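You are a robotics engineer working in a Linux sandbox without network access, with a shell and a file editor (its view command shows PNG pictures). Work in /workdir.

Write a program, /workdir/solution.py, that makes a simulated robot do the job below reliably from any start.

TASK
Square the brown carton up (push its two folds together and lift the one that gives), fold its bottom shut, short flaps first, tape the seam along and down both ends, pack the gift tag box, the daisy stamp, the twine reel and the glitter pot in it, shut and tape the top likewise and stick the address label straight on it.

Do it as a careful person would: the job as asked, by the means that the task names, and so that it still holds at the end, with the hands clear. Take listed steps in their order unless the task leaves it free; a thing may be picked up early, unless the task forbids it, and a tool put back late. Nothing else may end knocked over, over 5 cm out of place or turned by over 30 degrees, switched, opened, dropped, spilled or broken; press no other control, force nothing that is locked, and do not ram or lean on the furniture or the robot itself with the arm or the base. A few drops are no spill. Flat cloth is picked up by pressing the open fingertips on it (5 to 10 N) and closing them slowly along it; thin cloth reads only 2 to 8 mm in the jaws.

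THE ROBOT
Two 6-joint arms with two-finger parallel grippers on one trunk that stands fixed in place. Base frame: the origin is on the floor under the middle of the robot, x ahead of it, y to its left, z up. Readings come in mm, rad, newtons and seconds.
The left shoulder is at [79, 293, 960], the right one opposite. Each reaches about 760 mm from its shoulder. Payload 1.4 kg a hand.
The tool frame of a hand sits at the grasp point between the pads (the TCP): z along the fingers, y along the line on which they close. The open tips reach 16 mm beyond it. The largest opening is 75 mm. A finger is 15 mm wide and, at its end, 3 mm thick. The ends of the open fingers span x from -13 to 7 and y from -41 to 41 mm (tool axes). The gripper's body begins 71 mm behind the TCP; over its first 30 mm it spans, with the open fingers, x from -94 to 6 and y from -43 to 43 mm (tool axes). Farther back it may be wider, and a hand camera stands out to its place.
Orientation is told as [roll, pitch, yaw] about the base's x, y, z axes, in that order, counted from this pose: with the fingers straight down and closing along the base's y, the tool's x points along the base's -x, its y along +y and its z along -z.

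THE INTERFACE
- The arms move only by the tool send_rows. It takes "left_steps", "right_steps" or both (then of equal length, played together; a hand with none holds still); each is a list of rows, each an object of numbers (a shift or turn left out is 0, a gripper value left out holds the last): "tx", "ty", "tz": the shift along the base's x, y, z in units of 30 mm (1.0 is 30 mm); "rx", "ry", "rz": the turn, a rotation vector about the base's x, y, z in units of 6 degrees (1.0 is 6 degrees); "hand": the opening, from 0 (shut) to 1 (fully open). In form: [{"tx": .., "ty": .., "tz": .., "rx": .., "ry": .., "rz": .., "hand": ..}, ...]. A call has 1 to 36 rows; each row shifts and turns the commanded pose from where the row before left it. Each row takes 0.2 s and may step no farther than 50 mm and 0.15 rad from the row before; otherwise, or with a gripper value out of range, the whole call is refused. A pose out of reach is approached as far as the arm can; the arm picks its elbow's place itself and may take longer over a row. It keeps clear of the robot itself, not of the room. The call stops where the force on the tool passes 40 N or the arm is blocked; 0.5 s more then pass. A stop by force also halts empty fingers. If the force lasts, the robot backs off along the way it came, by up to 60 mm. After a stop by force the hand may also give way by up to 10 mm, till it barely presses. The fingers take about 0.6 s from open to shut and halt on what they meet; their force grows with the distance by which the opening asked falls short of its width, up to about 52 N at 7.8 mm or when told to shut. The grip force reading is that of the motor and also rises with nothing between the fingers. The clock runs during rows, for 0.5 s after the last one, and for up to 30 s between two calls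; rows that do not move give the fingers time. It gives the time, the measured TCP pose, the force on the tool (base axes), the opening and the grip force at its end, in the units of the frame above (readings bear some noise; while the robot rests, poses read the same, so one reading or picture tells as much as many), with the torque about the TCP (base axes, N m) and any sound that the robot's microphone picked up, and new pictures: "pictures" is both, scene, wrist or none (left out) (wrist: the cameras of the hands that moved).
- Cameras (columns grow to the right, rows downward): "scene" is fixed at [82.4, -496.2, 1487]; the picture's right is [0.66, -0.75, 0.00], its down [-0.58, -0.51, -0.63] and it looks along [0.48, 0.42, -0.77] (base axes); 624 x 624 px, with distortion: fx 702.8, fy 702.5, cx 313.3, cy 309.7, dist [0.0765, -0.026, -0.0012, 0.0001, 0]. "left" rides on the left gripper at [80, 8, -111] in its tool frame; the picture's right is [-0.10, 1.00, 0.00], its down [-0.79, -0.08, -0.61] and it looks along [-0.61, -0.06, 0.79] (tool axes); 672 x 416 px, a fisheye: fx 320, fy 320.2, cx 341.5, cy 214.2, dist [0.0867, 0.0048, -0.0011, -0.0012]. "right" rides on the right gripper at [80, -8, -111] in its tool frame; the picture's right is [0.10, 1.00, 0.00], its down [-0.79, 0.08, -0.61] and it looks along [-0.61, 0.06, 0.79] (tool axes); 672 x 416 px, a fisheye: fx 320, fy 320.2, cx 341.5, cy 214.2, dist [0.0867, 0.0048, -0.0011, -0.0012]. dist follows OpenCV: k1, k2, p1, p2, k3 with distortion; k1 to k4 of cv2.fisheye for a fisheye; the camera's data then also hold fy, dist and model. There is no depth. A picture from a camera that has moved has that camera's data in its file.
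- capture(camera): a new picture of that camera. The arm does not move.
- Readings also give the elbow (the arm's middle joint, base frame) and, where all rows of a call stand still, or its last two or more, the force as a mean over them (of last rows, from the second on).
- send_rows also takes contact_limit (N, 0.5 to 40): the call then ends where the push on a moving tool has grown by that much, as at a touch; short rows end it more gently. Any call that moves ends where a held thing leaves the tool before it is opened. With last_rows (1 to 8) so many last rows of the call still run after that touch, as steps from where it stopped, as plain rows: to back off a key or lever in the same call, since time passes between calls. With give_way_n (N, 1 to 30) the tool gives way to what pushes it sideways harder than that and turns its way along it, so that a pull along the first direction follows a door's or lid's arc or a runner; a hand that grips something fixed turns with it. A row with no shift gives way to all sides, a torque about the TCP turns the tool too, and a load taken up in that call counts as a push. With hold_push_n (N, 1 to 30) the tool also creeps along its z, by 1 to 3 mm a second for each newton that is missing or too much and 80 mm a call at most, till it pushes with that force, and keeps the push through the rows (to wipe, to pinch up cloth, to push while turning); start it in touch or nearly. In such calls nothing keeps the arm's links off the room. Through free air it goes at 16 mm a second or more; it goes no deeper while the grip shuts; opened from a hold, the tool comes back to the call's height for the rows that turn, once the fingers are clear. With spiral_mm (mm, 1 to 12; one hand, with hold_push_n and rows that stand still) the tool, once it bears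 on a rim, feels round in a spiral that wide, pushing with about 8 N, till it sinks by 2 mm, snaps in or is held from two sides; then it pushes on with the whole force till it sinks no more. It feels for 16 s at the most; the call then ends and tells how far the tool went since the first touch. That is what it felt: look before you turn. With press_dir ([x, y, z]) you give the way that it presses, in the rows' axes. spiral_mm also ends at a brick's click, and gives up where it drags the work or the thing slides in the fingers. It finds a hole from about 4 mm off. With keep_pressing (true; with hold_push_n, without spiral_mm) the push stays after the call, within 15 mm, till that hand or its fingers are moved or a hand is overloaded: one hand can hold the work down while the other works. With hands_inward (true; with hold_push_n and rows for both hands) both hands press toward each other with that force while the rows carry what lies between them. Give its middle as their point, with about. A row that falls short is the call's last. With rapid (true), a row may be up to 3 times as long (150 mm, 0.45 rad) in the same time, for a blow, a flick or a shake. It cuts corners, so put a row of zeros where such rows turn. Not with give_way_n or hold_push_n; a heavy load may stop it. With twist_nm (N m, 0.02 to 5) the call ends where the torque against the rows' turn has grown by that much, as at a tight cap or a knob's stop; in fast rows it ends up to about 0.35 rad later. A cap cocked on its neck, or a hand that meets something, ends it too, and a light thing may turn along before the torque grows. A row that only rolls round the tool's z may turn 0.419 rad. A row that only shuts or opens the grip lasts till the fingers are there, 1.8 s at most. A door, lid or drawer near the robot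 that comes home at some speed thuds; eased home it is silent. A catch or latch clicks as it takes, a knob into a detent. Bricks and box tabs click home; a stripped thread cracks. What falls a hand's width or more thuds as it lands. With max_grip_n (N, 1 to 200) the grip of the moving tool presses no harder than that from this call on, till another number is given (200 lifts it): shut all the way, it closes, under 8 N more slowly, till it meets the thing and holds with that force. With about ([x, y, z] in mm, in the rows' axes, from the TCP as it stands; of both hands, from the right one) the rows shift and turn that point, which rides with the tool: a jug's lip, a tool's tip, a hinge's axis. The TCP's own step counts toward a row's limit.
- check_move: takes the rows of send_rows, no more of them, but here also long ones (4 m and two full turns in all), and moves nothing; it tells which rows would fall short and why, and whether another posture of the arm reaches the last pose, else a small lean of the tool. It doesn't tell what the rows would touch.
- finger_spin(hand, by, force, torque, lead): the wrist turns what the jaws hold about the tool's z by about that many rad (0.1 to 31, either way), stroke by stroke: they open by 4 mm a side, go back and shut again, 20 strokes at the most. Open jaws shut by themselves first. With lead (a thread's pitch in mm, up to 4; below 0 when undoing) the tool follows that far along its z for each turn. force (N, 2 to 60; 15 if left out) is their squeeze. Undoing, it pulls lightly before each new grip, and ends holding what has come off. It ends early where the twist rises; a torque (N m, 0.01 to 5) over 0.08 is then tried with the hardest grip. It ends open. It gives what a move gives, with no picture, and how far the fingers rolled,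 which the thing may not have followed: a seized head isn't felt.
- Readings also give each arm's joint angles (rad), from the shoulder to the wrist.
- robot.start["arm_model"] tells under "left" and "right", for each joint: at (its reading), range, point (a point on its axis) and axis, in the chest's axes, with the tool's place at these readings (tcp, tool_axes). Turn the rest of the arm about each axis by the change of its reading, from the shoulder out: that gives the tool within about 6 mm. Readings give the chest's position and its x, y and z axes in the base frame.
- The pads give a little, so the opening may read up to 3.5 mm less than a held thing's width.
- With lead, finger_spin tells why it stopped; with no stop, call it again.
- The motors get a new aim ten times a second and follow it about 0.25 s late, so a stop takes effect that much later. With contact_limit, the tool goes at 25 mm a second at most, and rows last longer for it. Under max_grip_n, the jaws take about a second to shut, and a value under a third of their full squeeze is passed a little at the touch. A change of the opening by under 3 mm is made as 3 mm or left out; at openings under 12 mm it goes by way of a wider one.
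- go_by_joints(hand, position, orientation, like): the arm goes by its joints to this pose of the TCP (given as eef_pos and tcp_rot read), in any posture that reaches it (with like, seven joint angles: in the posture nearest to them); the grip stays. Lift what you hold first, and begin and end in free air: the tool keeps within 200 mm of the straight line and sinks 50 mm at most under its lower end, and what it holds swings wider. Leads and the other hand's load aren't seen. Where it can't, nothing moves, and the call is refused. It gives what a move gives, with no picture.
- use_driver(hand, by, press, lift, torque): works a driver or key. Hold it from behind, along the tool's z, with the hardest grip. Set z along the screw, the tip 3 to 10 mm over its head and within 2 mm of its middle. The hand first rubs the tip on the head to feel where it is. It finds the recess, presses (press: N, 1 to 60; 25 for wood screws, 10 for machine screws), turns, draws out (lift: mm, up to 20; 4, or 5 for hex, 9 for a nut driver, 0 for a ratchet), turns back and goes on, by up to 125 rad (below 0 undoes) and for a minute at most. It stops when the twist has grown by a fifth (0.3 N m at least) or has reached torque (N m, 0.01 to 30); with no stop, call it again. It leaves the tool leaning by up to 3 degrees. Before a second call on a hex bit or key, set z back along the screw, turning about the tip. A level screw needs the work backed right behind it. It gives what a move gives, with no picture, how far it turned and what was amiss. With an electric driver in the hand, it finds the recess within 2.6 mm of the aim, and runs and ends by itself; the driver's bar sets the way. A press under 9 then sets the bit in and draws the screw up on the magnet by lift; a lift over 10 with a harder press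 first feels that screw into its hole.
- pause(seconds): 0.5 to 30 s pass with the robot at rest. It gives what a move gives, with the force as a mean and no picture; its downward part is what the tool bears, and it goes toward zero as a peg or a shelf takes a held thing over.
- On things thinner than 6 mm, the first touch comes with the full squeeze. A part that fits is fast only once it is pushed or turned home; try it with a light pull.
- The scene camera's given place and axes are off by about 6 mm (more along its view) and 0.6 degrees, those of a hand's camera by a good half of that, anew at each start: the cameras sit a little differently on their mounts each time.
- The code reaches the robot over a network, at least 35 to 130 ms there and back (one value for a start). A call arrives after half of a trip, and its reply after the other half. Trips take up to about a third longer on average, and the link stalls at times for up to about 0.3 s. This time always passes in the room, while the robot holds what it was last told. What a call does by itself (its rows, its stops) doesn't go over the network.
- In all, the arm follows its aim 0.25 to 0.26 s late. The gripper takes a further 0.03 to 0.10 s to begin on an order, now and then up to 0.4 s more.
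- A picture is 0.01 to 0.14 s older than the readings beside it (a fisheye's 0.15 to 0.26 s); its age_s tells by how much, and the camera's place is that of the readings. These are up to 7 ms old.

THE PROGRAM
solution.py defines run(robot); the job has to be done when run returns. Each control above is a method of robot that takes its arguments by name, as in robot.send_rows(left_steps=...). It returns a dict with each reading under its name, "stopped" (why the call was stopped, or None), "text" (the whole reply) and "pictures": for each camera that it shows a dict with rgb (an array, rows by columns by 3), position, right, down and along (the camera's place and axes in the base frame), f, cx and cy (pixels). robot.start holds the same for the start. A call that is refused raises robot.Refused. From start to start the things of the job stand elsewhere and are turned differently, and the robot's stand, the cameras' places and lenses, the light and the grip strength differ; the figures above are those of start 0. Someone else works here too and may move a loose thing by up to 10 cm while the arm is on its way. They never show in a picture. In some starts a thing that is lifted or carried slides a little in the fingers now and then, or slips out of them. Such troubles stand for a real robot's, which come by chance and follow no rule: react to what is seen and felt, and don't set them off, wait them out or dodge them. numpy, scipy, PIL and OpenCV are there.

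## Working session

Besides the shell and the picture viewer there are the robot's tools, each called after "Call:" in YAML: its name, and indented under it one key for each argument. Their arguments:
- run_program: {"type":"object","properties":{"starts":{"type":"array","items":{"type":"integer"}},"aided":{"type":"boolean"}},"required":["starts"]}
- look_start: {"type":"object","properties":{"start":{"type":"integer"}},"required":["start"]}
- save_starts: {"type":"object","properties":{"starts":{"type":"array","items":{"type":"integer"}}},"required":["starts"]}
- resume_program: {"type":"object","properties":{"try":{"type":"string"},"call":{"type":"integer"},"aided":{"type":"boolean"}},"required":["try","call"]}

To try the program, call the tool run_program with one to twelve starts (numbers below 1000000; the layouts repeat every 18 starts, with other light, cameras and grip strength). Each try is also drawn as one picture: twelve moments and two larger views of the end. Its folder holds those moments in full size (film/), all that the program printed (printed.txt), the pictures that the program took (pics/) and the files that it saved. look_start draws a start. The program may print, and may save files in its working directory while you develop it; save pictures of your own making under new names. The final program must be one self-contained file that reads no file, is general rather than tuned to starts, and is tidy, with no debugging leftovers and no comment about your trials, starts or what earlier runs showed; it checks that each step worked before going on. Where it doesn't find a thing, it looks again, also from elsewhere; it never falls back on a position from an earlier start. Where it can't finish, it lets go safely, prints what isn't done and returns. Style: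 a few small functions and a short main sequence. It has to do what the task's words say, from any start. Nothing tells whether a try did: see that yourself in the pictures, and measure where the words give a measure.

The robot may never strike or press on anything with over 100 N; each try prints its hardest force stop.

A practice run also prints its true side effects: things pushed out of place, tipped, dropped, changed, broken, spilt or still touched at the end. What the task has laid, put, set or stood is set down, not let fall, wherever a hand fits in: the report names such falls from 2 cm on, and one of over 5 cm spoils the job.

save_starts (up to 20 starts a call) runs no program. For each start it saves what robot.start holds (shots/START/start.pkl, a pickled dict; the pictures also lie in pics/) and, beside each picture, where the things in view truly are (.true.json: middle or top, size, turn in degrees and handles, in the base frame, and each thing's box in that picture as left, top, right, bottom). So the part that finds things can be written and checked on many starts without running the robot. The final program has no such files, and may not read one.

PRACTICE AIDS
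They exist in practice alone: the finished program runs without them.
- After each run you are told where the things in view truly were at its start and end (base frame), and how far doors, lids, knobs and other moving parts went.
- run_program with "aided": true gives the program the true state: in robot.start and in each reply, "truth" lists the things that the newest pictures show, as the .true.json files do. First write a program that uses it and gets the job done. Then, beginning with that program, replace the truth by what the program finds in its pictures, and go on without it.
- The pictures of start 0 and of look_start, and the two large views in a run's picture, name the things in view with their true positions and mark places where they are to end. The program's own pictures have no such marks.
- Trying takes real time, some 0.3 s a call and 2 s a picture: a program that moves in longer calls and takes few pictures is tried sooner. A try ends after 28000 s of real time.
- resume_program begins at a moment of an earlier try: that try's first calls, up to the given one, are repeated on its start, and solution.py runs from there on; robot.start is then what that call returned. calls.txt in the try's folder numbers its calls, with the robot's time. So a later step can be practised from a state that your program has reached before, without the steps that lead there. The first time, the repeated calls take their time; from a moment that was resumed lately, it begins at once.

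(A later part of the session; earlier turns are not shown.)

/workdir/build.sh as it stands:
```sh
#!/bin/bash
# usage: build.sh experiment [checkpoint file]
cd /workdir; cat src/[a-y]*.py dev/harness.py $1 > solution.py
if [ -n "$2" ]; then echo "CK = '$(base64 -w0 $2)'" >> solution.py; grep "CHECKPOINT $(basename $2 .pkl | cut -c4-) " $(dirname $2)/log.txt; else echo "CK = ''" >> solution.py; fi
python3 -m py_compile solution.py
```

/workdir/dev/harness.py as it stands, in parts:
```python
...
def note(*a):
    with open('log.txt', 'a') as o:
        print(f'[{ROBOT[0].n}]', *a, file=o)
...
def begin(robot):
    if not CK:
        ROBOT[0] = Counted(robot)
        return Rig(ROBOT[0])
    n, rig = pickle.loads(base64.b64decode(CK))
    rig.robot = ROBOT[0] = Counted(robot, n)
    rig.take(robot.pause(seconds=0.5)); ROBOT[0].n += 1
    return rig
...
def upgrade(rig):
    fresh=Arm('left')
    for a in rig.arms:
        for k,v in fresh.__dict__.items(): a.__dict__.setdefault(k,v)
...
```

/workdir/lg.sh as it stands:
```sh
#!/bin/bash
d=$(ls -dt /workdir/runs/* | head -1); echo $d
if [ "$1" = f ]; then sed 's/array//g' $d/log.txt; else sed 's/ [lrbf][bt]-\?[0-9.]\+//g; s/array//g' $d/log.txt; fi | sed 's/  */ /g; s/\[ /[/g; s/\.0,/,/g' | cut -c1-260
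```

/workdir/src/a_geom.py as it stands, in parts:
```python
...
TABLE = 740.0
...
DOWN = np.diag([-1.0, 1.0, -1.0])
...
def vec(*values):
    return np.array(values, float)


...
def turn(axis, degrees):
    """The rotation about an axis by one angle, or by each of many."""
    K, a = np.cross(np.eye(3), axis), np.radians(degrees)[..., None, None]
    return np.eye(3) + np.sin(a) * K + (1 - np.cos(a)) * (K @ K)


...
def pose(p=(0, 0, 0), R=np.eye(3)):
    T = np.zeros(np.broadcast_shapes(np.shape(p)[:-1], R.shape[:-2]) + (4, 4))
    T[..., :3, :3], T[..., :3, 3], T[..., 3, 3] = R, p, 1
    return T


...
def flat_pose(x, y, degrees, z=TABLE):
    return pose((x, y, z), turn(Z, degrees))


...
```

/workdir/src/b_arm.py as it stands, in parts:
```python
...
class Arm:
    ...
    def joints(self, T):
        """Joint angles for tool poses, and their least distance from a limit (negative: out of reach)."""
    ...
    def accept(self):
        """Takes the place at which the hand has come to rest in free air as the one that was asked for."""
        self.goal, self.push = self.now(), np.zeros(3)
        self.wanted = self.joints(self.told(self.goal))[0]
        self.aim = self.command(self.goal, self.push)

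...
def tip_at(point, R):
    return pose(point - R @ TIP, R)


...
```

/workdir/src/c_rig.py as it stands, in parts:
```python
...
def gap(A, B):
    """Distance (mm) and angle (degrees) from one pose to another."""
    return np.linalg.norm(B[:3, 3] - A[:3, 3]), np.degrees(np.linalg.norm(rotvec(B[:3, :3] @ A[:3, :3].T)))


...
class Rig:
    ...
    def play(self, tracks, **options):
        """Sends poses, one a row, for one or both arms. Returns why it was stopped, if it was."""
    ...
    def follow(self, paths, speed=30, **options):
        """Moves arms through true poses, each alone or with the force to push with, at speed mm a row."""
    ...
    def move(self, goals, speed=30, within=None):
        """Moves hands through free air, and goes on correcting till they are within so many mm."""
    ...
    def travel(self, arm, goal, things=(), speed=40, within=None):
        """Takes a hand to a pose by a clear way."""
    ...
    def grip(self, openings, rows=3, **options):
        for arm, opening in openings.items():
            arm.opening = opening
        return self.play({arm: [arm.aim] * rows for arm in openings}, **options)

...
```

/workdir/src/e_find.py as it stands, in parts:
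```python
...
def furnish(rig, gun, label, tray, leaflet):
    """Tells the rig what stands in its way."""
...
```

```bash
cd /workdir && cat dev/harness.py dev/e7.py dev/dry.py dev/d1.py dev/sheet.py; ls runs | tail -12
```

```text
# ---- development harness
import pickle, json, os, time, traceback
np.set_printoptions(precision=1, suppress=True, linewidth=200)
import sys, types, base64, io
MOD = sys.modules['job'] = types.ModuleType('job')
for _n, _c in list(globals().items()):
    if isinstance(_c, type) and _c.__module__ == __name__:
        _c.__module__ = 'job'; setattr(MOD, _n, _c)
class Counted:
    def __init__(self, robot, n=0):
        self._r, self.n, self.start, self.Refused, self.last, self.t = robot, n, robot.start, robot.Refused, robot.start, 0
        self.shots = []
    def __getattr__(self, name):
        f = getattr(self._r, name)
        def g(**kw):
            self.n += 1
            r = f(**kw)
            self.last = r; self.t = r.get('t', self.t)
            with open('trace.txt', 'a') as o:
                o.write(f"{self.n} t={self.t} {name} {[(k, len(v) if 'steps' in k else v) for k, v in kw.items()]} stopped={r.get('stopped')} " + ' '.join(f"{s[0].upper()} {r.get(s+'_eef_pos')} F{r.get(s+'_wrist_force')} w{r.get(s+'_gripper_width')}" for s in ('left', 'right') if s+'_steps' in kw) + ' ' + ' | '.join(l for l in r['text'].split('\n') if not any(l.startswith(w) for w in ('t:', 'left_', 'right_', 'chest', 'left joints allow', 'right joints allow', 'taken'))) + '\n')
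            return r
        return g
ROBOT = [None]
def note(*a):
    with open('log.txt', 'a') as o:
        print(f'[{ROBOT[0].n}]', *a, file=o)
def checkpoint(rig, name):
    r, rig.robot = rig.robot, None
    reply, rig.reply = rig.reply, None
    pickle.dump((r.n, rig), open(f'ck_{name}.pkl', 'wb'))
    rig.robot, rig.reply = r, reply
    note('CHECKPOINT', name, 't', r.t)
def begin(robot):
    if not CK:
        ROBOT[0] = Counted(robot)
        return Rig(ROBOT[0])
    n, rig = pickle.loads(base64.b64decode(CK))
    rig.robot = ROBOT[0] = Counted(robot, n)
    rig.take(robot.pause(seconds=0.5)); ROBOT[0].n += 1
    return rig
def things(rig):
    return {t['name'].replace('brown carton ', ''): t for t in rig.robot.last.get('truth', [])}
def snap(rig, name, arm=None):
    v = rig.look(arm)
    k = len([f for f in os.listdir('.') if f.startswith('s_') and f.endswith('.png')])
    cv2.imwrite(f's_{k:02d}_{name}.png', v.rgb[..., ::-1])
    T = things(rig)
    pickle.dump(dict(view=v.__dict__, truth=T, arms={a.side: (a.now(), a.q, a.width) for a in rig.arms}), open(f's_{k:02d}_{name}.pkl', 'wb'))
    c = T.get('brown carton')
    note(name, (c['centre'], c['yaw'], c['tilt']) if c else '', ' '.join(f"{''.join(w[0] for w in n.split()[:2])}{t['now']:.0f}" for n, t in sorted(T.items(), key=lambda i: i[0].split()[1:]) if 'now' in t),
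         '| L', apply(rig.left.now(), TIP), rig.left.force, 'R', apply(rig.right.now(), TIP), rig.right.force)
    return v

def state(rig, name):
    rig.take(rig.robot.pause(seconds=0.5))
    T = things(rig); c = T.get('brown carton')
    note(name, (c['centre'], c['yaw'], c['tilt']) if c else '', ' '.join(f"{''.join(w[0] for w in n.split()[:2])}{t['now']:.1f}" for n, t in sorted(T.items(), key=lambda i: i[0].split()[1:]) if 'now' in t),
         '| L', apply(rig.left.now(), TIP), np.array(rig.reply['left_mean force']), 'R', apply(rig.right.now(), TIP), np.array(rig.reply['right_mean force']))
def wall(rig):
    T = things(rig)
    return T['left wall']['now'] if 'left wall' in T else T['right wall']['now'] if 'right wall' in T else 180 - T['back wall']['now']

def joints_log(rig):
    out=[]
    for a in rig.arms:
        fr=a.frames(a.q); p=fr[-1][:3,3]; F=np.array(rig.reply.get(a.side+'_mean force',a.force)); M=np.array(rig.reply[a.side+'_torque'])
        tau=[(f[:3,:3]@ax)@(np.cross((p-f[:3,3])/1000,F)+M) for f,ax in zip(fr,AXES)]
        out.append((a.side,a.joints(a.aim)[0]-a.q,np.array(tau)))
    with open('joints.pkl','ab') as o: pickle.dump(out,o)

OFFSET=vec(-9,-2,0)
def furnish_dev(rig):
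    m=rig.mat
    rig.room=dict(table=[block(m,(-245,-900,-200),(500,640,0))],wall=[block(m,(-1500,630,-700),(700,900,1500))],
      trunk=[block(np.eye(4),(-300,-400,0),(150,400,900)),block(np.eye(4),(-900,-900,1380),(1200,900,1900))],
      leaflet=[block(m@pose((160,0,0),turn(Y,42)),(0,-230,0),(150,230,360))],
      feeder=[block(flat_pose(596,103,0),(-85,-62,0),(62,62,78))],tray=[block(flat_pose(371,123,0),(-92,-92,0),(92,92,14)),block(flat_pose(371,123,0),(-72,-72,0),(72,72,40))],
      cloth=[block(m,(70,400,0),(330,630,130))],bin=[block(m,(130,-700,0),(400,-430,100))],
      gun=[block(flat_pose(446,-527,0),(-155,-30,0),(-20,0,48)),block(flat_pose(446,-527,0),(-30,-62,0),(155,67,58))])
def upgrade(rig):
    fresh=Arm('left')
    for a in rig.arms:
        for k,v in fresh.__dict__.items(): a.__dict__.setdefault(k,v)
def true_carton(rig):
    """Frame from the truth: x from the back wall to the front wall."""
    T=things(rig); return {k:vec(*T[k]['centre'])+OFFSET for k in ('brown carton','back wall','left wall','right wall') if k in T}

def weigh(rig, arm, n=2):
    T, out = arm.goal, []
    for dz in (20, -20) * n:
        rig.follow({arm: [pose((0, 0, dz)) @ T, T]}, speed=10)
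        rig.take(rig.robot.pause(seconds=1)); out.append(np.r_[rig.reply[arm.side + '_mean force'], np.array(rig.reply[arm.side + '_torque']) * 100])
    return np.mean(out, 0)
def true_gun(rig):
    g = things(rig).get('blue tape gun')
    return g and (g['centre'], g['yaw'], g['tilt'], g.get('handles'))
def aim_camera(rig, arm, target, far=220, things=(), prefer=None):
    mount = inv(arm.reading) @ View(rig.robot.capture(camera=arm.side)['pictures'][arm.side]).told
    look = ORIENTATIONS @ mount[:3, :3] @ unit(vec(0, -0.45, 1))
    Ts = pose(target - look * far - ORIENTATIONS @ mount[:3, 3], ORIENTATIONS)
    marks = rate(arm, Ts[:, None], rig.around(arm, *things), touching=False)
    best = np.argmax(np.where(marks > 3, look @ unit(vec(*prefer)) + marks / 200, -9))
    rig.travel(arm, Ts[best], things)
def truth_front(rig):
    rig.look(); T = things(rig); c = T['brown carton']
    a = wall(rig) if any('wall' in k for k in T) else 90
    return flat_pose(*(vec(*c['centre']) + OFFSET)[:2], c['yaw'] + 90), a - 90
def truth_frame(rig):
    """Sets the standing carton's frame and shear from the truth."""
    F, shear = truth_front(rig)
    z = things(rig)['brown carton']['centre'][2]
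    rig.carton.T, rig.carton.shear = pose((z - TABLE) * Z) @ F @ pose(turn(Z, shear) @ X * 76.75), shear
    note('carton', rig.carton.T[:3, 3], heading(rig.carton.T).round(1), round(shear, 1))
def brief(rig, *more):
    T = things(rig); c = T.get('brown carton')
    note(*([c['centre'], c['yaw'], c['tilt']] if c else []), ' '.join(f"{''.join(w[0] for w in n.split()[:2])}{t['now']:.0f}" for n, t in sorted(T.items(), key=lambda i: i[0].split()[1:]) if 'now' in t and abs(t['now']) > 2 and n not in ('right wall', 'back wall')), *more)
def gunlog(rig, name, g2):
    R = rig.right; G = R.now() @ inv(g2); t = things(rig).get('blue tape gun'); C = inv(rig.carton.T)
    note(name, 'roller', apply(C @ G, ROLLER), 'gun err', t and vec(*t['centre']) + OFFSET - G[:3, 3], t and t['tilt'], 'F', R.force, rig.left.force, 'new', [(n, x['centre'], x.get('size')) for n, x in things(rig).items() if 'tape' in n and 'gun' not in n], rig.reply.get('sound'))
def heard(rig):
    return ''.join(l[6:] for l in rig.reply['text'].split('\n') if l.startswith('heard:'))
def gunlog(rig, name, g2):
    R = rig.right; G = inv(rig.carton.T) @ R.now() @ inv(g2); c = things(rig).get('brown carton')
    note(name, 'roller', apply(G, ROLLER), 'th %.0f' % (np.degrees(np.arctan2(G[2, 0], G[1, 0])) % 360), 'F', R.force, c and (c['centre'], c['yaw'], c['tilt']), heard(rig))
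def roll_to(rig, g2, y, z, th, fy, fz, left=None, speed=6):
    C = rig.carton.T; L, R = rig.arms
    paths = {R: [(C @ gun_on_seam(y, z, th) @ g2, C[:3, :3] @ vec(0, fy, fz))]}
    if left is not None: paths[L] = [(L.goal, C[:3, :3] @ vec(0, -0.6 * fy, -left))]
    s = rig.follow(paths, speed=speed)
    gunlog(rig, f'({y},{z},{th},{fy},{fz}){s or ""}', g2)
def locate_truth(rig, carton):
    rig.look(); T = things(rig); c = T['brown carton']; p = vec(*c['centre']) + OFFSET; old = carton.T
    if abs(old[2, 2]) > 0.7:
        h = heading(old) + wrap(c['yaw'] + 90 - heading(old), 180)
        shear = carton.shear if not any('wall' in k for k in T) else wall(rig) - 90
        if carton.folds['long', 1, -1] > 45 or carton.folds['short', 1, 1] > 45 and abs(shear) > 10: shear = 0
        carton.T = min([flat_pose(*p[:2], h, p[2]) @ pose(turn(Z, shear) @ X * 76.75 * s) for s in (1, -1)], key=lambda F: gap(F, old)[0]); carton.shear = shear
    else:
        h0 = np.degrees(np.arctan2(-old[0, 1], old[1, 1])); h = h0 + wrap(c['yaw'] + 90 - h0, 180)
        carton.T = pose((*p[:2], old[2, 3]), turn(Z, h - h0) @ old[:3, :3])
    note('locate', carton.T[:3, 3], 'h %.1f shear %.1f' % (heading(carton.T), carton.shear), 'moved %.1f %.1f' % gap(old, carton.T), 'tilt', c['tilt'])
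if 'locate' not in globals(): locate = locate_truth
def truth_goods(rig):
    rig.look(); T = things(rig)
    return {n: flat_pose(*(vec(*T[n]['centre']) + OFFSET)[:2], T[n]['yaw'], T[n]['foot_top_z'][0]) for n in GOODS if n in T}
def stage(rig, name):
    """Whether a stage has still to be run; saves a checkpoint before it."""
    done = rig.__dict__.setdefault('done', [])
    if name in done: return False
    checkpoint(rig, name); done.append(name)
    if name == STOP: raise SystemExit
    return True
STOP='pack'
def job(rig):
    L,R=rig.arms
    if stage(rig,'open'):
        L.accept();R.accept()
        rig.G=flat_pose(446,-527,0,769)
        furnish(rig,rig.G,flat_pose(570,103,0,815),flat_pose(371,123,0),flat_pose(659,-195,0))
        rig.A=free_spot(rig,(400,-80),lambda p:R.bearing(p)-20,127)
        rig.B=free_spot(rig,(450,-70),lambda p:R.bearing(p)+27,127)
        front,_=truth_front(rig)
        open_up(rig,front)
        rig.carton=c=lying(*truth_front(rig))
        stand_up(rig,c,rig.A@pose(R=turn(Z,-c.shear/3)))
        locate(rig,c)
    c=rig.carton
    if stage(rig,'square'):
        square(rig,c,rig.A)
        let_go(rig,L)
        locate(rig,c)
    if stage(rig,'fold'):
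        fold_end(rig,c,rig.B)
    if stage(rig,'long'):
        fold_long(rig,c)
        locate(rig,c)
        rig.rest(L,c.blocks())
    if stage(rig,'gun'):
        rig.g1,rig.G2=plan_regrasp(rig,rig.G)
        lift_gun(rig,rig.G,rig.g1,c.blocks());lay_gun(rig,rig.G2,rig.g1,c.blocks());lift_gun(rig,rig.G2,WORK_GRIP,c.blocks())
    if stage(rig,'tape'):
        tape(rig,c)
        lay_gun(rig,rig.G2,WORK_GRIP,c.blocks())
        rig.rest(R,c.blocks())
        snap(rig,'taped');locate(rig,c)
    if stage(rig,'tip'):
        tip_over(rig,c,rig.A)
        locate(rig,c)
    if stage(rig,'stand'):
        rig.P=free_spot(rig,(430,-240),R.bearing,53)
        stand_up(rig,c,rig.P);locate(rig,c);snap(rig,'stood')
    if stage(rig,'pack'):
        rig.rest(R,c.blocks());rig.rest(L,c.blocks())
        places,packed=truth_goods(rig),{}
        for n in GOODS:
            pack(rig,R,c,n,places,packed);locate(rig,c);note(truth_goods(rig).get(n))
    stage(rig,'top')
def run(robot):
    rig=begin(robot); upgrade(rig)
    try: job(rig)
    except SystemExit: pass
    except Trouble as e: note('TROUBLE',e); snap(rig,'trouble')
"""Kinematic rehearsal of the job's steps in all layouts."""
from common import *
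from fake import Fake
import time,traceback
g=load();globals().update(g)
LAY=pickle.load(open('layouts.pkl','rb'))
def true_layout(s):
    d=dict(LAY[s]);t=truth(s)
    mat=d['mat']
    if s==13: mat=d['mat']=pose((0,0,0))@mat
    off=vec(-10,-2,0)
    def P(n,z,dy=90):
        return flat_pose(*(vec(*t[n]['centre'])+off)[:2],heading(mat)+wrap(t[n]['yaw']+dy-heading(mat),180),z)
    if 'address label' in t: d['label']=P('address label',815)
    else: d['label']=mat@pose((80,310,75))
    if 'picking tray' in t: d['tray']=P('picking tray',740)
    else: d['tray']=mat@pose((-100,320,0))
    return d
LOG=[];VERB=[False]
def setup(s):
    d=true_layout(s)
    g['note']=(lambda *a:print('     ',*a)) if VERB[0] else (lambda *a:None)
    for n in ('snap','brief','state','checkpoint','locate','gunlog'): g[n]=lambda *a,**k:None
    def best(rig,arm,paths,things,opening,cost=0):
        blocks=[p for gr in rig.room.values() for p in gr]+list(things)
        marks=g['rate'](arm,paths,blocks,opening);merits=np.where(marks>0,100+marks-cost,marks);k=np.argmax(merits)
        best.last[id(paths[k].base) if 0 else merits[k]]=marks[k]
        if VERB[0]:
            print('      best',arm.side,(marks>0).sum(),'/',len(marks),'mark %.1f'%marks[k],'along',(paths[k,1,:3,2]*100).round(),'cam',(paths[k,1,:3,0]*100).round())
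            if marks[k]<=0:
                q,m=arm.joints(paths[k])
                if m.min()<0.04: print('        limit at step',m.argmin(),np.degrees(q[m.argmin()]).round())
                else:
                    gaps=np.array([room_left(arm,q,[b],opening,True) for b in blocks]);b,i=np.unravel_index(gaps.argmin(),gaps.shape)
                    c,r=balls(arm,q,opening);ball=(distances(c,[blocks[b]])-r)[i];ball[[0,1,2,3,16,17,18,19]]+=12
                    print('        step',i,'block',b,blocks[b][1]*2,'ball',ball.argmin(),'of',len(ball),c[i,ball.argmin()].round())
        return merits[k],paths[k]
    best.last={}
    def feasible(arm,merit,path):
        LOG.append('%s%.0f'%(arm.side[0],best.last.get(merit,merit)) + ('!' if merit<=0 else ''));return path
    def route2(arm,goal,blocks,want=14):
        try: return route(arm,goal,blocks,want)
        except Trouble: LOG.append('NOWAY'+arm.side[0]+'!');return [arm.joints(goal)[0]]
    g['best'],g['feasible'],g['route']=best,feasible,route2
    poses={a:pose((270,y,1010),turn(Y,-15)@DOWN) for a,y in (('left',300),('right',-300))}
    f=Fake(g,poses);rig=Rig(f);rig.mat=d['mat']
    furnish(rig,d['gun'],d['label'],d['tray'],d['leaflet'])
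    return rig,d,f
def step(name,f,fn,*a,**k):
    LOG.append('|'+name);b=f.bad
    if VERB[0]: print('   ',name)
    r=fn(*a,**k)
    if f.bad>b: LOG.append('OOR!')
    return r
def fmt(T): return '(%.0f,%.0f,%.0f)'%(T[0,3],T[1,3],heading(T))
def main(job):
    ss=[int(x) for x in sys.argv[1].split(',')] if len(sys.argv)>1 and sys.argv[1]!='all' else range(18)
    VERB[0]=len(sys.argv)>2 and sys.argv[2]=='v'
    def one(s):
        LOG.clear();rig,d,f=setup(s);t=time.time()
        try: job(rig,d,f)
        except Trouble as e: LOG.append('TROUBLE '+str(e))
        print(s,' '.join(LOG),'t%.0f cpu%.0f'%(f.t,time.time()-t),flush=True)
    ss=list(ss)
    if len(ss)>1 and os.fork()==0:
        for s in ss[1::2]: one(s)
        os._exit(0)
    for s in (ss[::2] if len(ss)>1 else ss): one(s)
    if len(ss)>1: os.wait()
from dry import *
def job(rig,d,f):
    L,R=rig.arms
    front=flat_pose(*d['flat'][:2,3],heading(d['flat']))
    grip,G2=step('regrasp',f,plan_regrasp,rig,d['gun'])
    step('open',f,open_up,rig,front)
    c=lying(front@pose(-60*Y),-50.)
    A=free_spot(rig,(400,-80),lambda p:R.bearing(p)-20,127)
    B=free_spot(rig,(450,-70),lambda p:R.bearing(p)+27,127)
    LOG.append('A'+fmt(A)+' B'+fmt(B))
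    step('stand',f,stand_up,rig,c,A@pose(R=turn(Z,-c.shear/3)))
    step('square',f,square,rig,c,A)
    let_go(rig,L)
    step('fold',f,fold_end,rig,c,B);step('long',f,fold_long,rig,c)
    rig.rest(L,c.blocks())
    step('gun',f,lift_gun,rig,d['gun'],grip,c.blocks());lay_gun(rig,G2,grip,c.blocks());lift_gun(rig,G2,WORK_GRIP,c.blocks())
    step('tape',f,tape,rig,c)
    step('lay',f,lay_gun,rig,G2,WORK_GRIP,c.blocks())
    step('tip',f,tip_over,rig,c,A)
    arm=L if heading(rig.mat)>20 else R
    P=free_spot(rig,(400,150) if arm is L else (430,-240),lambda p:arm.bearing(p),53)
    LOG.append('P'+fmt(P))
    step('stand',f,stand_up,rig,c,P)
    rig.rest(R,c.blocks());rig.rest(L,c.blocks())
    places={n:d['tray']@pose((x,y,4),turn(Z,90)) for n,(x,y) in zip(GOODS,((42,38),(-42,-42),(-42,42),(42,-47)))};packed={}
    for n in GOODS: step(n[:3],f,pack,rig,arm,c,n,places,packed)
    rig.rest(L,c.blocks())
    A=pose(-74*Z)@A;B=pose(-74*Z)@B
    way=step('drag',f,hold_flap,rig,R,c,'short',-1,A);rig.follow({R:way});c.T=A
    step('fold',f,fold_end,rig,c,B);step('long',f,fold_long,rig,c)
    rig.rest(L,c.blocks());lift_gun(rig,G2,WORK_GRIP,c.blocks())
    step('tape',f,tape,rig,c)
main(job)
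from common import *
import re
d=sorted(glob.glob('/workdir/runs/*'),key=os.path.getmtime)[-1] if sys.argv[1]=='last' else '/workdir/runs/'+sys.argv[1]
fs=sorted(glob.glob(d+'/s_*.png'))
sel=sys.argv[2] if len(sys.argv)>2 else ''
if sel: fs=[fs[int(i)] for i in sel.split(',') if int(i)<len(fs)]
crop=[int(x) for x in sys.argv[3].split(',')] if len(sys.argv)>3 else [60,100,540,580]
size=int(sys.argv[4]) if len(sys.argv)>4 else 380
cols=int(sys.argv[5]) if len(sys.argv)>5 else 4
ims=[]
for f in fs:
    im=cv2.imread(f)[...,::-1]
    if im.shape[0]==624: im=im[crop[1]:crop[3],crop[0]:crop[2]]
    im=cv2.resize(im,(size,int(size*im.shape[0]/im.shape[1])),interpolation=cv2.INTER_AREA if size<im.shape[1] else cv2.INTER_CUBIC)
    cv2.putText(im,os.path.basename(f)[2:-4],(3,14),0,.5,(255,255,0),1);ims.append(im)
save('a',grid(ims,cols));print(d)
049_start16
050_start16
051_start16
052_start16
053_start16
054_start16
055_start16
056_start16
057_start16
058_start16
059_start16
060_start16
```

```bash
cd /workdir && ls runs/060_start16 && tail -12 runs/060_start16/trace.txt | cut -c1-400 && tail -20 runs/060_start16/log.txt | cut -c1-250; cat dev/common.py dev/fake.py
```

```text
calls.txt
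ck_fold.pkl
film
film.png
log.txt
pics
printed.txt
s_00_folded.pkl
s_00_folded.png
s_01_trouble.pkl
s_01_trouble.png
solution.py
trace.txt
166 t=250.8 send_rows [('right_steps', 1), ('left_steps', 1)] stopped=None L [490.4, -54.9, 976.9] F[-2.4, 5.5, 15.8] w2.6 R [437.4, -166.6, 950.6] F[-1.5, -3.9, 2.4] w0.0 
167 t=252.3 send_rows [('right_steps', 4), ('left_steps', 4)] stopped=None L [492.3, -54.0, 976.3] F[-2.1, 3.7, 15.6] w2.6 R [439.1, -162.6, 945.5] F[-5.1, -4.4, 4.2] w0.0 
168 t=253.3 send_rows [('right_steps', 1), ('left_steps', 1)] stopped=None L [492.3, -54.3, 976.5] F[1.6, 2.8, 17.1] w2.6 R [438.9, -159.5, 933.1] F[4.4, -1.6, 5.4] w0.0 
169 t=254.2 send_rows [('right_steps', 1), ('left_steps', 1)] stopped=None L [492.0, -54.3, 976.6] F[2.8, 1.7, 18.8] w2.6 R [439.1, -160.4, 932.7] F[-2.5, -1.3, 3.0] w0.0 
170 t=255.4 send_rows [('right_steps', 2), ('left_steps', 2)] stopped=None L [492.1, -54.0, 976.4] F[1.3, 1.9, 17.8] w2.6 R [439.7, -163.3, 916.3] F[-0.8, 1.5, 3.3] w0.0 
171 t=256.2 send_rows [('right_steps', 1), ('left_steps', 1)] stopped=None L [491.7, -54.0, 976.2] F[1.0, 1.3, 17.1] w2.6 R [439.3, -163.3, 915.0] F[1.4, 0.6, 4.7] w0.0 
172 t=257.1 send_rows [('right_steps', 1), ('left_steps', 1)] stopped=None L [491.3, -54.1, 976.1] F[1.9, 1.8, 18.3] w2.6 R [439.1, -163.6, 914.3] F[-1.3, -0.1, 2.4] w0.0 
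173 t=258.2 send_rows [('right_steps', 2), ('left_steps', 2)] stopped=None L [491.4, -53.6, 976.0] F[-0.1, 1.3, 17.8] w2.6 R [436.0, -174.9, 901.7] F[-0.2, 1.6, 3.0] w0.0 
174 t=259.0 send_rows [('right_steps', 1), ('left_steps', 1)] stopped=None L [491.1, -53.5, 975.7] F[1.1, -0.3, 17.5] w2.6 R [435.6, -174.5, 900.0] F[0.2, 2.0, 2.9] w0.0 
175 t=259.9 send_rows [('right_steps', 1), ('left_steps', 1)] stopped=None L [491.0, -53.5, 975.7] F[1.8, -0.5, 18.1] w2.6 R [437.4, -173.9, 899.5] F[0.1, 0.7, 3.6] w0.0 
176 t=261.6 send_rows [('right_steps', 2), ('left_steps', 2)] stopped=stopped in row 2 (left hand): the arm was blocked; the commanded pose is now the measured one L [494.9, -56.2, 984.7] F[-0.5, 0.3, 0.5] w2.6 R [439.2, -175.6, 888.4] F[0.3, 1.2, 0.7] w0.0 stops so far: 1 | stopped in row 2 (left hand): the arm was blocked; the commanded pose is now the measured one
177 t=261.6 capture [('camera', 'scene')] stopped=None  
[128] [346.0, -122.0, 866.0] -80.0 90 lb108 lw87 l [ 1.6 -3.2  9.5] [ 0.1 -0.2 -4.1] r [-5.8 -0.9 -8.1] [ -0.3   1.8 -13. ]
[131] [346.0, -122.0, 866.0] -80.0 90 lb115 lw87 l [ 0.5 -1.6  0.3] [ 0.2  0.6 -3.2] r [-5.5 -0.3 -7.4] [ -0.3   0.4 -13. ]
[134] [346.0, -122.0, 866.0] -80.0 90 lb133 lw87 l [ 0.3 -1.8  2.8] [ 0.   1.6 -1.2] r [-5.6 -0.1 -7.5] [ -0.3  -0.4 -13. ]
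[137] [346.0, -122.0, 866.0] -80.0 90 lb146 lw87 l [ 0.3 -0.8  0.1] [-0.1  1.8 -2.5] r [-5.9  1.3 -7.5] [ -0.4  -0.9 -12.9]
[139] folded ([346.0, -122.0, 866.0], -80.0, 90) lb146 rb0 fb-2 bb-0 lt-1 ft-0 lw87 rw87 bw93 | L [396.2 -47.2 868.1] [-2.3  0.4  1.2] R [ 447.3 -215.1  960.1] [-0.1  0.  14.9]
[141] locate [ 414.1 -113.2  866. ] h 10.0 shear -2.7 moved 3.3 1.0 tilt 90
[141] choose left 39 of 660 mark 8.3 cost 6.4 along [ 13.3 -75.4 -64.3] cam [-11.2  63.3 -76.6]
[148] smooth right 14.7 [6.9 4.9 6.3 6.9 7.  7.3 6.9 5.1 4.6 4.3 4.  4.  6.9] along [ 18.8  74.3 -64.3  26.2  22.  -94. ] cam [-45.7 -83.  -32.1]
[148] smooth right 17.7 [8.4 5.2 6.4 6.9 6.2 6.8 6.6 6.6 5.7 5.6 4.1 6.1 6.5] along [ 31.6  80.6 -50.   43.3  25.  -86.6] cam [-17.7 -91.9 -35.4]
[148] smooth right 21.3 [6.9 4.9 6.3 6.7 6.8 6.1 6.3 5.5 3.9 3.6 1.3 4.3 7.2] along [ 18.8  74.3 -64.3   5.4  16.5 -98.5] cam [-49.5 -85.2 -17. ]
[154] [349.0, -120.0, 866.0] -80.0 90 lb88 lw88 r [ 0.7 -0.   1.5] [-0.  -0.1  0.4] l [-1.   1.7 -7.3] [ 0.4 -2.1 -9. ]
[157] [349.0, -120.0, 866.0] -80.0 90 rb11 lb88 lw87 r [-0.7 -0.4  0.1] [-0.3  3.5 -0.4] l [-0.7  2.  -6.5] [  1.2  -5.7 -10.9]
[160] [349.0, -119.0, 866.0] -81.0 90 rb25 lb88 lw87 r [-2.5  4.   1.2] [-0.8  5.2 -1.8] l [-1.1  1.8 -7.6] [  1.5  -5.6 -12.8]
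[163] [350.0, -119.0, 866.0] -81.0 90 rb53 lb88 lw87 r [ 3.3 -0.1  5.6] [-0.9  6.6 -0.9] l [-0.8  2.2 -7.7] [  1.7  -5.2 -14.8]
[166] [350.0, -119.0, 866.0] -81.0 90 rb66 lb88 bt2 lw87 r [ 3.3 -5.7 -1.1] [-0.1  4.3 -1.3] l [-1.1  2.2 -7.3] [  1.4  -4.4 -14.9]
[169] [353.0, -119.0, 866.0] -81.0 90 rb84 lb88 bt4 lw88 r [-0.1 -6.3  0.4] [ 0.9  1.7 -4.1] l [-3.2  1.1 -6.7] [  0.8  -3.1 -15. ]
[172] [352.0, -119.0, 866.0] -81.0 90 rb101 lb88 bt4 lw88 r [-2.6 -2.1  1.7] [ 0.2 -1.1 -2.9] l [-1.8  2.  -7. ] [  0.2  -1.8 -15. ]
[175] [352.0, -123.0, 866.0] -81.0 90 rb119 lb88 lw89 r [-1.8  4.5  0.2] [ 0.1 -1.5 -2.4] l [-2.3  1.5 -6.9] [ -0.1  -0.5 -15. ]
[176] TROUBLE a hand was stopped at work: stopped in row 2 (left hand): the arm was blocked; the commanded pose is now the measured one
[177] trouble ([355.0, -127.0, 867.0], -80.0, 90) rb129 bb1 lb88 fb-1 rt1 ft0 rw89 bw91 lw89 | L [487.7 -65.6 968.1] [-0.5  0.3  0.5] R [ 431.3 -164.2  881.3] [0.3 1.2 0.7]
import sys,glob,pickle,json,os
sys.path.insert(0,'/workdir')
def load(*parts):
    g={}
    for f in sorted(glob.glob('/workdir/src/*.py')):
        if not parts or os.path.basename(f)[0] in parts:
            exec(compile(open(f).read(),f,'exec'),g)
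    return g
import numpy as np,cv2
def start(s): return pickle.load(open(f'/workdir/shots/{s}/start.pkl','rb'))
def truth(s):
    seen={}
    for c in ['scene','left','right']:
        for t in json.load(open(f'/workdir/shots/{s}/pics/000_{c}.true.json'))['things']: seen[t['name']]=t
    return seen
def pic(path):
    d=json.load(open(path[:-4]+'.json')); d['rgb']=cv2.imread(path)[...,::-1].copy(); return d
def save(name,im,f=1):
    if im.ndim==2: im=np.dstack([im]*3)
    if f!=1: im=cv2.resize(im,None,fx=f,fy=f,interpolation=cv2.INTER_CUBIC if f>1 else cv2.INTER_AREA)
    cv2.imwrite('/workdir/v/'+name+'.png',np.clip(im,0,255).astype(np.uint8)[...,::-1])
def grid(ims,cols):
    h=max(i.shape[0] for i in ims);w=max(i.shape[1] for i in ims)
    ims=[np.pad(i if i.ndim==3 else np.dstack([i]*3),((0,h-i.shape[0]),(0,w-i.shape[1]),(0,0))) for i in ims]
    while len(ims)%cols: ims.append(ims[0]*0)
    return np.vstack([np.hstack(ims[i:i+cols]) for i in range(0,len(ims),cols)])
np.set_printoptions(precision=2,suppress=True,linewidth=160)
def lastrun(): return sorted(glob.glob('/workdir/runs/*'),key=os.path.getmtime)[-1]
def snapview(View,run,k):
    d=lastrun() if run=='last' else '/workdir/runs/'+run
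    s=pickle.load(open(sorted(glob.glob(d+'/s_*.pkl'))[k],'rb')); v=View.__new__(View); v.__dict__.update(s['view']); v.info=s; return v
"""Runs solution.py against a kinematic stand-in."""
from common import *
import time
def build(path='/workdir/solution.py'):
    g={'__name__':'m'};exec(compile(open(path).read(),path,'exec'),g);return g
class Fake:
    Refused=RuntimeError
    def __init__(s,g,poses):
        s.g=g;s.arms={k:g['Arm'](k) for k in poses};s.T=dict(poses);s.w={k:75. for k in poses};s.t=0;s.start=s.reply();s.bad=0
    def reply(s):
        g=s.g;r={'t':s.t,'stopped':None,'text':'','truth':[]}
        for k,a in s.arms.items():
            T=s.T[k];q=a.joints(T)[0]
            r[k+'_eef_pos']=T[:3,3];r[k+'_tcp_rot']=g['Rotation'].from_matrix(T[:3,:3]@g['DOWN'].T).as_euler('xyz')
            r[k+'_wrist_force']=r[k+'_mean force']=r[k+'_torque']=np.zeros(3);r[k+'_gripper_width']=s.w[k]
            r[k+'_joint angles']=[a.sign*q[0],q[1],0,q[2]+np.pi/2,q[3],np.pi/2-a.sign*q[4],a.sign*q[5]]
        return r
    def send_rows(s,**kw):
        g=s.g
        for k in s.T:
            worst=1
            for r in kw.get(k+'_steps',[]):
                d=30*np.array([r['tx'],r['ty'],r['tz']]);w=np.radians(6*np.array([r['rx'],r['ry'],r['rz']]))
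                assert np.linalg.norm(d)<50 and np.linalg.norm(w)<0.15,('row too long',d,w)
                s.T[k]=g['pose'](s.T[k][:3,3]+d,g['Rotation'].from_rotvec(w).as_matrix()@s.T[k][:3,:3]);s.w[k]=75*r['hand']
                worst=min(worst,s.arms[k].margin(s.T[k]))
            if worst<0: s.bad+=1
        s.t+=0.5+0.2*max(len(v) for k,v in kw.items() if 'steps' in k)
        return s.reply()
    def pause(s,seconds): s.t+=seconds; return s.reply()
    def capture(s,camera): raise SystemExit("capture")
def prepare(g,quiet=False):
    g['note']=(lambda *a:None) if quiet else lambda *a:print(*a)
    for n in ('snap','brief','state','checkpoint','aim_camera'): g[n]=lambda *a,**k:None
    g['true_gun']=lambda rig:None
    rate=g['rate']
    def why(arm,paths,blocks,opening=None,touching=True):
        marks=rate(arm,paths,blocks,opening,touching)
        if marks.max()<=0 and not quiet:
            q,m=arm.joints(paths);ok=np.nonzero(m.min(1)>0.07)[0]
            print('   reachable',len(ok),'of',len(paths))
            if not len(ok):
                i=m.min(1).argmax();print('   best margin',m[i]*100,np.degrees(q[i,m[i].argmin()]))
            for i in ok[np.argsort(-marks[ok])[:3]]:
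                gaps=np.array([g['room_left'](arm,q[i],[b],opening,touching) for b in blocks]);b,k=np.unravel_index(gaps.argmin(),gaps.shape)
                c,r=g['balls'](arm,q[i],opening);ball=(g['distances'](c,[blocks[b]])-r)[k];ball[[0,1,2,3,16,17,18,19]]+=12*touching
                print('   along',paths[i,k,:3,2]*100,'cam',paths[i,k,:3,0]*100,'gaps',gaps.min(0),'block',b,blocks[b][1]*2,'ball',ball.argmin(),c[k,ball.argmin()])
        return marks
    g['rate']=why
    np.set_printoptions(precision=1,suppress=True,linewidth=200)
if __name__=='__main__':
    g=build();prepare(g)
    n,rig=pickle.loads(g['base64'].b64decode(g['CK']))
    g['truth_frame']=lambda r:None; fr=iter([-88.,-50.,-50]); g['truth_front']=lambda r:(g['flat_pose'](416,-140-60*((a:=next(fr))>-80),0),a)
    t=time.time();f=Fake(g,{a.side:a.reading for a in rig.arms});
    try: g['run'](f)
    except g['Trouble'] as e: print('TROUBLE',e)
    print('robot time',f.t,'cpu',time.time()-t,'bad',f.bad)
```

View /workdir/start0/pics/000_scene.png

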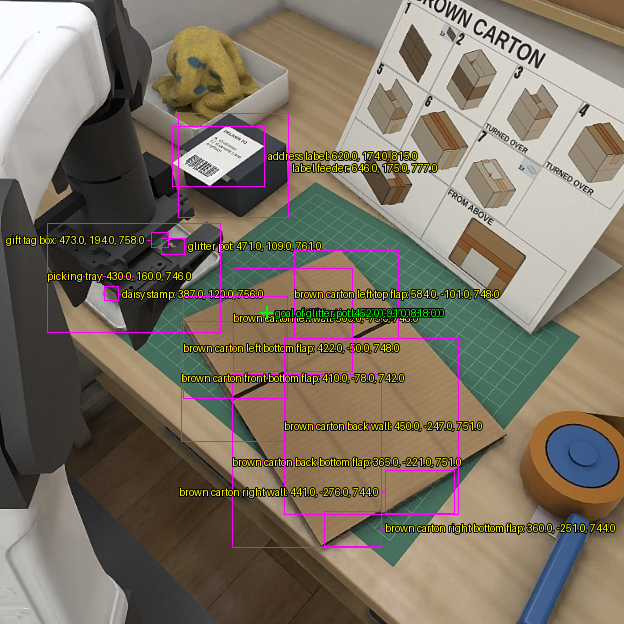

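```bash
cd /workdir && cat > dev/e8.py <<'EOF'
STOP=''
def run(robot):
    rig=begin(robot); upgrade(rig); L,R=rig.arms
    L.accept();R.accept()
    furnish(rig,flat_pose(446,-527,0,769),flat_pose(570,103,0,815),flat_pose(371,123,0),flat_pose(659,-195,0))
    rig.grip({R:0})
    def show(tag,s):
        note(tag,'gap %.0f %.0f'%gap(R.aim,R.reading),'dq',((R.joints(R.aim)[0]-R.q)*100).round(),'F',R.force,(s or '')[:60])
    for lean,spin,p in ((20,0,(400,-400)),(45,0,(480,-400)),(45,90,(400,-380))):
        A=turn(Z,spin)@turn(Y,-lean)@DOWN
        T=tip_at(vec(*p,TABLE+1),A)
        rig.travel(R,pose(40*Z)@T,within=2); rig.move({R:T},speed=10)
        for f in range(8,38,2):
            s=rig.follow({R:[(T,-f*Z)]})
            if f>10 or s: show(f'{lean} {spin} f{f}',s)
            if s: break
            if f>=14:
                s=rig.play({R:[R.aim]*8})
                if s: show('  still',s); break
        R.push=np.zeros(3); rig.follow({R:[T,pose(40*Z)@T]}); R.accept()
EOF
./build.sh dev/e8.py runs/012_start16/ck_cal.pkl
```

```text
[56] CHECKPOINT cal t 74.8
```

Call:
resume_program:
  try: "runs/012_start16"
  call: 56
  aided: true

```text
start 16: the program ran to its end; ended at 188 s after 77 calls; force stops 2, the hardest at 42 N; side effects: none; picture: runs/061_start16/film.png
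truly, at the start (base frame, mm): brown carton middle [425.0, -140.0, 742.0], turned -90.0 degrees; gift tag box middle [422.0, 160.0, 758.0], turned -90.0 degrees; brown carton inside top [380.0, -140.0, 818.0], turned -90.0 degrees; daisy stamp middle [338.0, 83.0, 756.0], turned -90.0 degrees; twine reel middle [338.0, 167.0, 761.0], turned -90.0 degrees; glitter pot middle [422.0, 75.0, 761.0], turned -90.0 degrees; address label middle [579.0, 105.0, 815.0], turned -90.0 degrees; brown carton left bottom flap middle [340.0, -110.0, 748.0], turned to 0.0 degrees (shut 90.0, open 0.0); brown carton front bottom flap middle [336.0, -140.0, 742.0], turned to 0.0 degrees (shut 90.0, open 0.0); picking tray middle [380.0, 125.0, 746.0], turned -90.0 degrees; brown carton left wall middle [425.0, -110.0, 748.0], turned to 2.0 degrees (shut 90.0, open 0.0); brown carton back bottom flap middle [336.0, -290.0, 751.0], turned to 0.0 degrees (shut 90.0, open 0.0); brown carton left top flap middle [510.0, -110.0, 748.0], turned to 0.0 degrees (shut 90.0, open 0.0); brown carton back wall middle [425.0, -290.0, 751.0], turned to 178.0 degrees (shut 90.0, open 0.0); brown carton front top flap middle [514.0, -140.0, 742.0], turned to 0.0 degrees (shut 90.0, open 0.0); brown carton right bottom flap middle [340.0, -320.0, 744.0], turned to -0.0 degrees (shut 90.0, open 0.0)
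truly, at the end (base frame, mm): brown carton middle [429.0, -117.0, 742.0], turned -91.0 degrees; gift tag box middle [422.0, 160.0, 758.0], turned -90.0 degrees; brown carton inside top [384.0, -116.0, 818.0], turned -91.0 degrees; daisy stamp middle [338.0, 83.0, 756.0], turned -90.0 degrees; twine reel middle [338.0, 167.0, 761.0], turned -90.0 degrees; glitter pot middle [422.0, 75.0, 761.0], turned -90.0 degrees; address label middle [579.0, 105.0, 815.0], turned -90.0 degrees; brown carton right wall middle [425.0, -297.0, 744.0], turned to 2.0 degrees (shut 90.0, open 0.0); brown carton back wall middle [425.0, -267.0, 751.0], turned to 178.0 degrees (shut 90.0, open 0.0); brown carton right bottom flap middle [340.0, -295.0, 744.0], turned to -0.0 degrees (shut 90.0, open 0.0); brown carton right top flap middle [509.0, -299.0, 744.0], turned to 0.0 degrees (shut 90.0, open 0.0); brown carton back bottom flap middle [336.0, -265.0, 751.0], turned to 0.0 degrees (shut 90.0, open 0.0); blue tape gun middle [455.0, -525.0, 769.0], turned 0.0 degrees; brown carton back top flap middle [514.0, -269.0, 751.0], turned to 0.0 degrees (shut 90.0, open 0.0); brown carton front bottom flap middle [340.0, -115.0, 742.0], turned to 0.0 degrees (shut 90.0, open 0.0); brown carton front top flap middle [518.0, -119.0, 742.0], turned to 0.1 degrees (shut 90.0, open 0.0)
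truly, parts that move: brown carton left bottom flap turns from 90 (shut) to 0 (open) degrees: 0 at the start, 0 to 0 on the way, 0 at the end; brown carton front bottom flap turns from 90 (shut) to 0 (open) degrees: 0 at the start, 0 to 0 on the way, 0 at the end; brown carton left wall turns from 90 (shut) to 0 (open) degrees: 2 at the start, 2 to 2 on the way, 2 at the end; brown carton back bottom flap turns from 90 (shut) to 0 (open) degrees: 0 at the start, 0 to 0 on the way, 0 at the end; brown carton left top flap turns from 90 (shut) to 0 (open) degrees: 0 at the start, 0 to 0 on the way, 0 at the end; brown carton back wall turns from 90 (shut) to 0 (open) degrees: 178 at the start, 178 to 178 on the way, 178 at the end; brown carton front top flap turns from 90 (shut) to 0 (open) degrees: 0 at the start, 0 to 0.1 on the way, 0.1 at the end; brown carton right bottom flap turns from 90 (shut) to 0 (open) degrees: -0 at the start, -0 to -0 on the way, -0 at the end
```

```bash
cd /workdir && ./lg.sh f
```

```text
/workdir/runs/061_start16
[63] 20 0 f12 gap 44 7 dq [0. 7. 4. 1. -1. 1.] F [-2.3 0.2 19.8] 
[64] 20 0 f14 gap 51 8 dq [0. 8. 4. 1. -1. 1.] F [-4.7 0.9 21.7] 
[66] 20 0 f16 gap 58 9 dq [0. 9. 5. 2. -1. 1.] F [-4. 1.8 24.6] 
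[68] 20 0 f18 gap 65 10 dq [0. 10. 6. 2. -2. 0.] F [-3.3 0. 26.4] 
[70] 20 0 f20 gap 70 11 dq [0. 10. 6. 3. -2. 0.] F [-3.7 0.9 27.9] 
[72] 20 0 f22 gap 72 12 dq [0. 10. 6. 4. -2. 0.] F [-2.4 0. 29.1] 
[74] 20 0 f24 gap 79 13 dq [0. 12. 6. 4. -2. 0.] F [-1.8 -0.6 31.2] 
[76] 20 0 f26 gap 86 14 dq [0. 12. 7. 5. -2. 0.] F [-4.7 1.3 34.1] 
[78] 20 0 f28 gap 92 15 dq [0. 13. 8. 5. -2. 0.] F [-4.6 1.3 34.9] 
[80] 20 0 f30 gap 99 16 dq [0. 14. 9. 6. -3. 0.] F [-1.4 -0.2 37.2] 
[82] 20 0 f32 gap 0 0 dq [-0. 0. 0. -0. 0. -0.] F [1. -0.7 2.7] stopped in row 1 (right hand): the force on the tool passed 
[89] 45 0 f12 gap 91 16 dq [0. 10. 3. 15. -4. -0.] F [-10.4 1. 28. ] 
[90] 45 0 f14 gap 99 18 dq [0. 10. 4. 17. -4. -0.] F [-12.7 3. 28.2] 
[92] 45 0 f16 gap 113 20 dq [0. 11. 5. 20. -5. -1.] F [-12.7 1.7 30.2] 
[94] 45 0 f18 gap 127 23 dq [0. 12. 5. 22. -5. -1.] F [-10.6 2.8 32.6] 
[96] 45 0 f20 gap 141 25 dq [0. 13. 6. 25. -6. -1.] F [-10.8 0.8 34.8] 
[98] 45 0 f22 gap 0 0 dq [0. 0. 0. -0. -0. 0.] F [-0.1 -0.5 1.1] stopped in row 1 (right hand): the force on the tool passed 
[99] OUT OF REACH right -0.20143700248425356 [415.2 -385.6 793.3] [-0.5 0.9 -0.1 1.3 0.7 -2.2]
[100] OUT OF REACH right -0.20143700248425356 [415.2 -385.6 793.3] [-0.5 0.9 -0.1 1.3 0.7 -2.2]
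[101] OUT OF REACH right -0.201437002484254 [415.2 -385.6 793.3] [-0.5 0.9 -0.1 1.3 0.7 -2.2]
[102] OUT OF REACH right -0.20143700248425356 [415.2 -385.6 793.3] [-0.5 0.9 -0.1 1.3 0.7 -2.2]
[103] OUT OF REACH right -0.2014370024842531 [415.2 -385.6 793.3] [-0.5 0.9 -0.1 1.3 0.7 -2.2]
[104] OUT OF REACH right -0.2013831793357399 [414.8 -385.4 753.3] [-0.5 0.9 -0.1 1.2 0.7 -2.2]
[105] OUT OF REACH right -0.20205080842465994 [410. -395.2 729. ] [-0.5 1. -0. 1.1 0.6 -2.2]
[106] OUT OF REACH right -0.2022177156968903 [408.7 -397.7 723.1] [-0.5 1. -0. 1.1 0.6 -2.2]
[107] OUT OF REACH right -0.20238462296912063 [407.5 -400.2 717.2] [-0.5 1. -0. 1.1 0.6 -2.2]
[108] 45 90 f12 gap 60 7 dq [-2. 17. -4. -4. -6. -17.] F [0.3 -1.2 1.2] 
[108] OUT OF REACH right -0.20255153024135053 [406.2 -402.7 711.3] [-0.5 1. -0. 1. 0.6 -2.2]
[109] 45 90 f14 gap 59 7 dq [-2. 17. -5. -4. -5. -17.] F [0.5 -0.4 1.5] 
[110] OUT OF REACH right -0.20271843751358087 [404.9 -405.3 705.6] [-0.5 1. -0. 1. 0.6 -2.2]
[111] 45 90 f16 gap 59 7 dq [-2. 17. -5. -3. -5. -17.] F [-2.3 0.9 2.1] 
[112] OUT OF REACH right -0.20288534478581077 [403.6 -407.8 699.9] [-0.5 1. -0. 1. 0.6 -2.2]
[113] 45 90 f18 gap 62 7 dq [-2. 18. -5. -4. -6. -17.] F [-1.7 1.6 4.9] 
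[114] OUT OF REACH right -0.20305225205804156 [402.2 -410.4 694.2] [-0.5 1. -0. 1. 0.5 -2.2]
[115] 45 90 f20 gap 68 8 dq [-2. 19. -5. -6. -8. -17.] F [-0.9 0.6 6.3] 
[116] OUT OF REACH right -0.20321915933027102 [400.9 -413. 688.7] [-0.5 1. -0. 1. 0.5 -2.2]
[117] 45 90 f22 gap 74 8 dq [-3. 20. -5. -7. -9. -17.] F [1. -1.3 7.9] 
[118] OUT OF REACH right -0.20338606660250136 [399.5 -415.6 683.2] [-0.5 1.1 -0. 1. 0.5 -2.2]
[119] 45 90 f24 gap 80 9 dq [-3. 20. -4. -9. -11. -17.] F [0.8 -2.5 10.9] 
[120] OUT OF REACH right -0.20355297387473126 [398.1 -418.2 677.7] [-0.5 1.1 -0. 0.9 0.5 -2.2]
[121] 45 90 f26 gap 85 9 dq [-3. 22. -4. -10. -12. -17.] F [-2.4 0.2 13. ] 
[122] OUT OF REACH right -0.2037198811469616 [396.7 -420.8 672.4] [-0.5 1.1 -0. 0.9 0.5 -2.2]
[123] 45 90 f28 gap 91 10 dq [-3. 23. -5. -11. -14. -17.] F [1. -1.1 15.9] 
[124] OUT OF REACH right -0.2038867884191915 [395.3 -423.4 667.1] [-0.5 1.1 -0. 0.9 0.4 -2.2]
[125] 45 90 f30 gap 97 11 dq [-3. 24. -5. -13. -16. -17.] F [0.1 -0.5 16.8] 
[126] OUT OF REACH right -0.20405369569142184 [393.8 -426.1 661.9] [-0.5 1.1 -0. 0.9 0.4 -2.2]
[127] 45 90 f32 gap 103 12 dq [-3. 25. -5. -14. -17. -17.] F [-1.1 -1.2 19.1] 
[128] OUT OF REACH right -0.20422060296365174 [392.4 -428.7 656.7] [-0.5 1.1 -0. 0.9 0.4 -2.2]
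[129] 45 90 f34 gap 108 12 dq [-3. 26. -4. -16. -19. -17.] F [-0.4 -0.6 22.7] 
[130] OUT OF REACH right -0.20438751023588209 [390.9 -431.3 651.6] [-0.5 1.1 -0. 0.8 0.4 -2.2]
[131] 45 90 f36 gap 114 13 dq [-3. 27. -4. -17. -20. -17.] F [-0.7 -0.4 23.8] 
[132] OUT OF REACH right -0.2014370024842531 [418. -387. 799.8] [-0.5 0.8 -0.1 1.3 0.7 -2.2]
```

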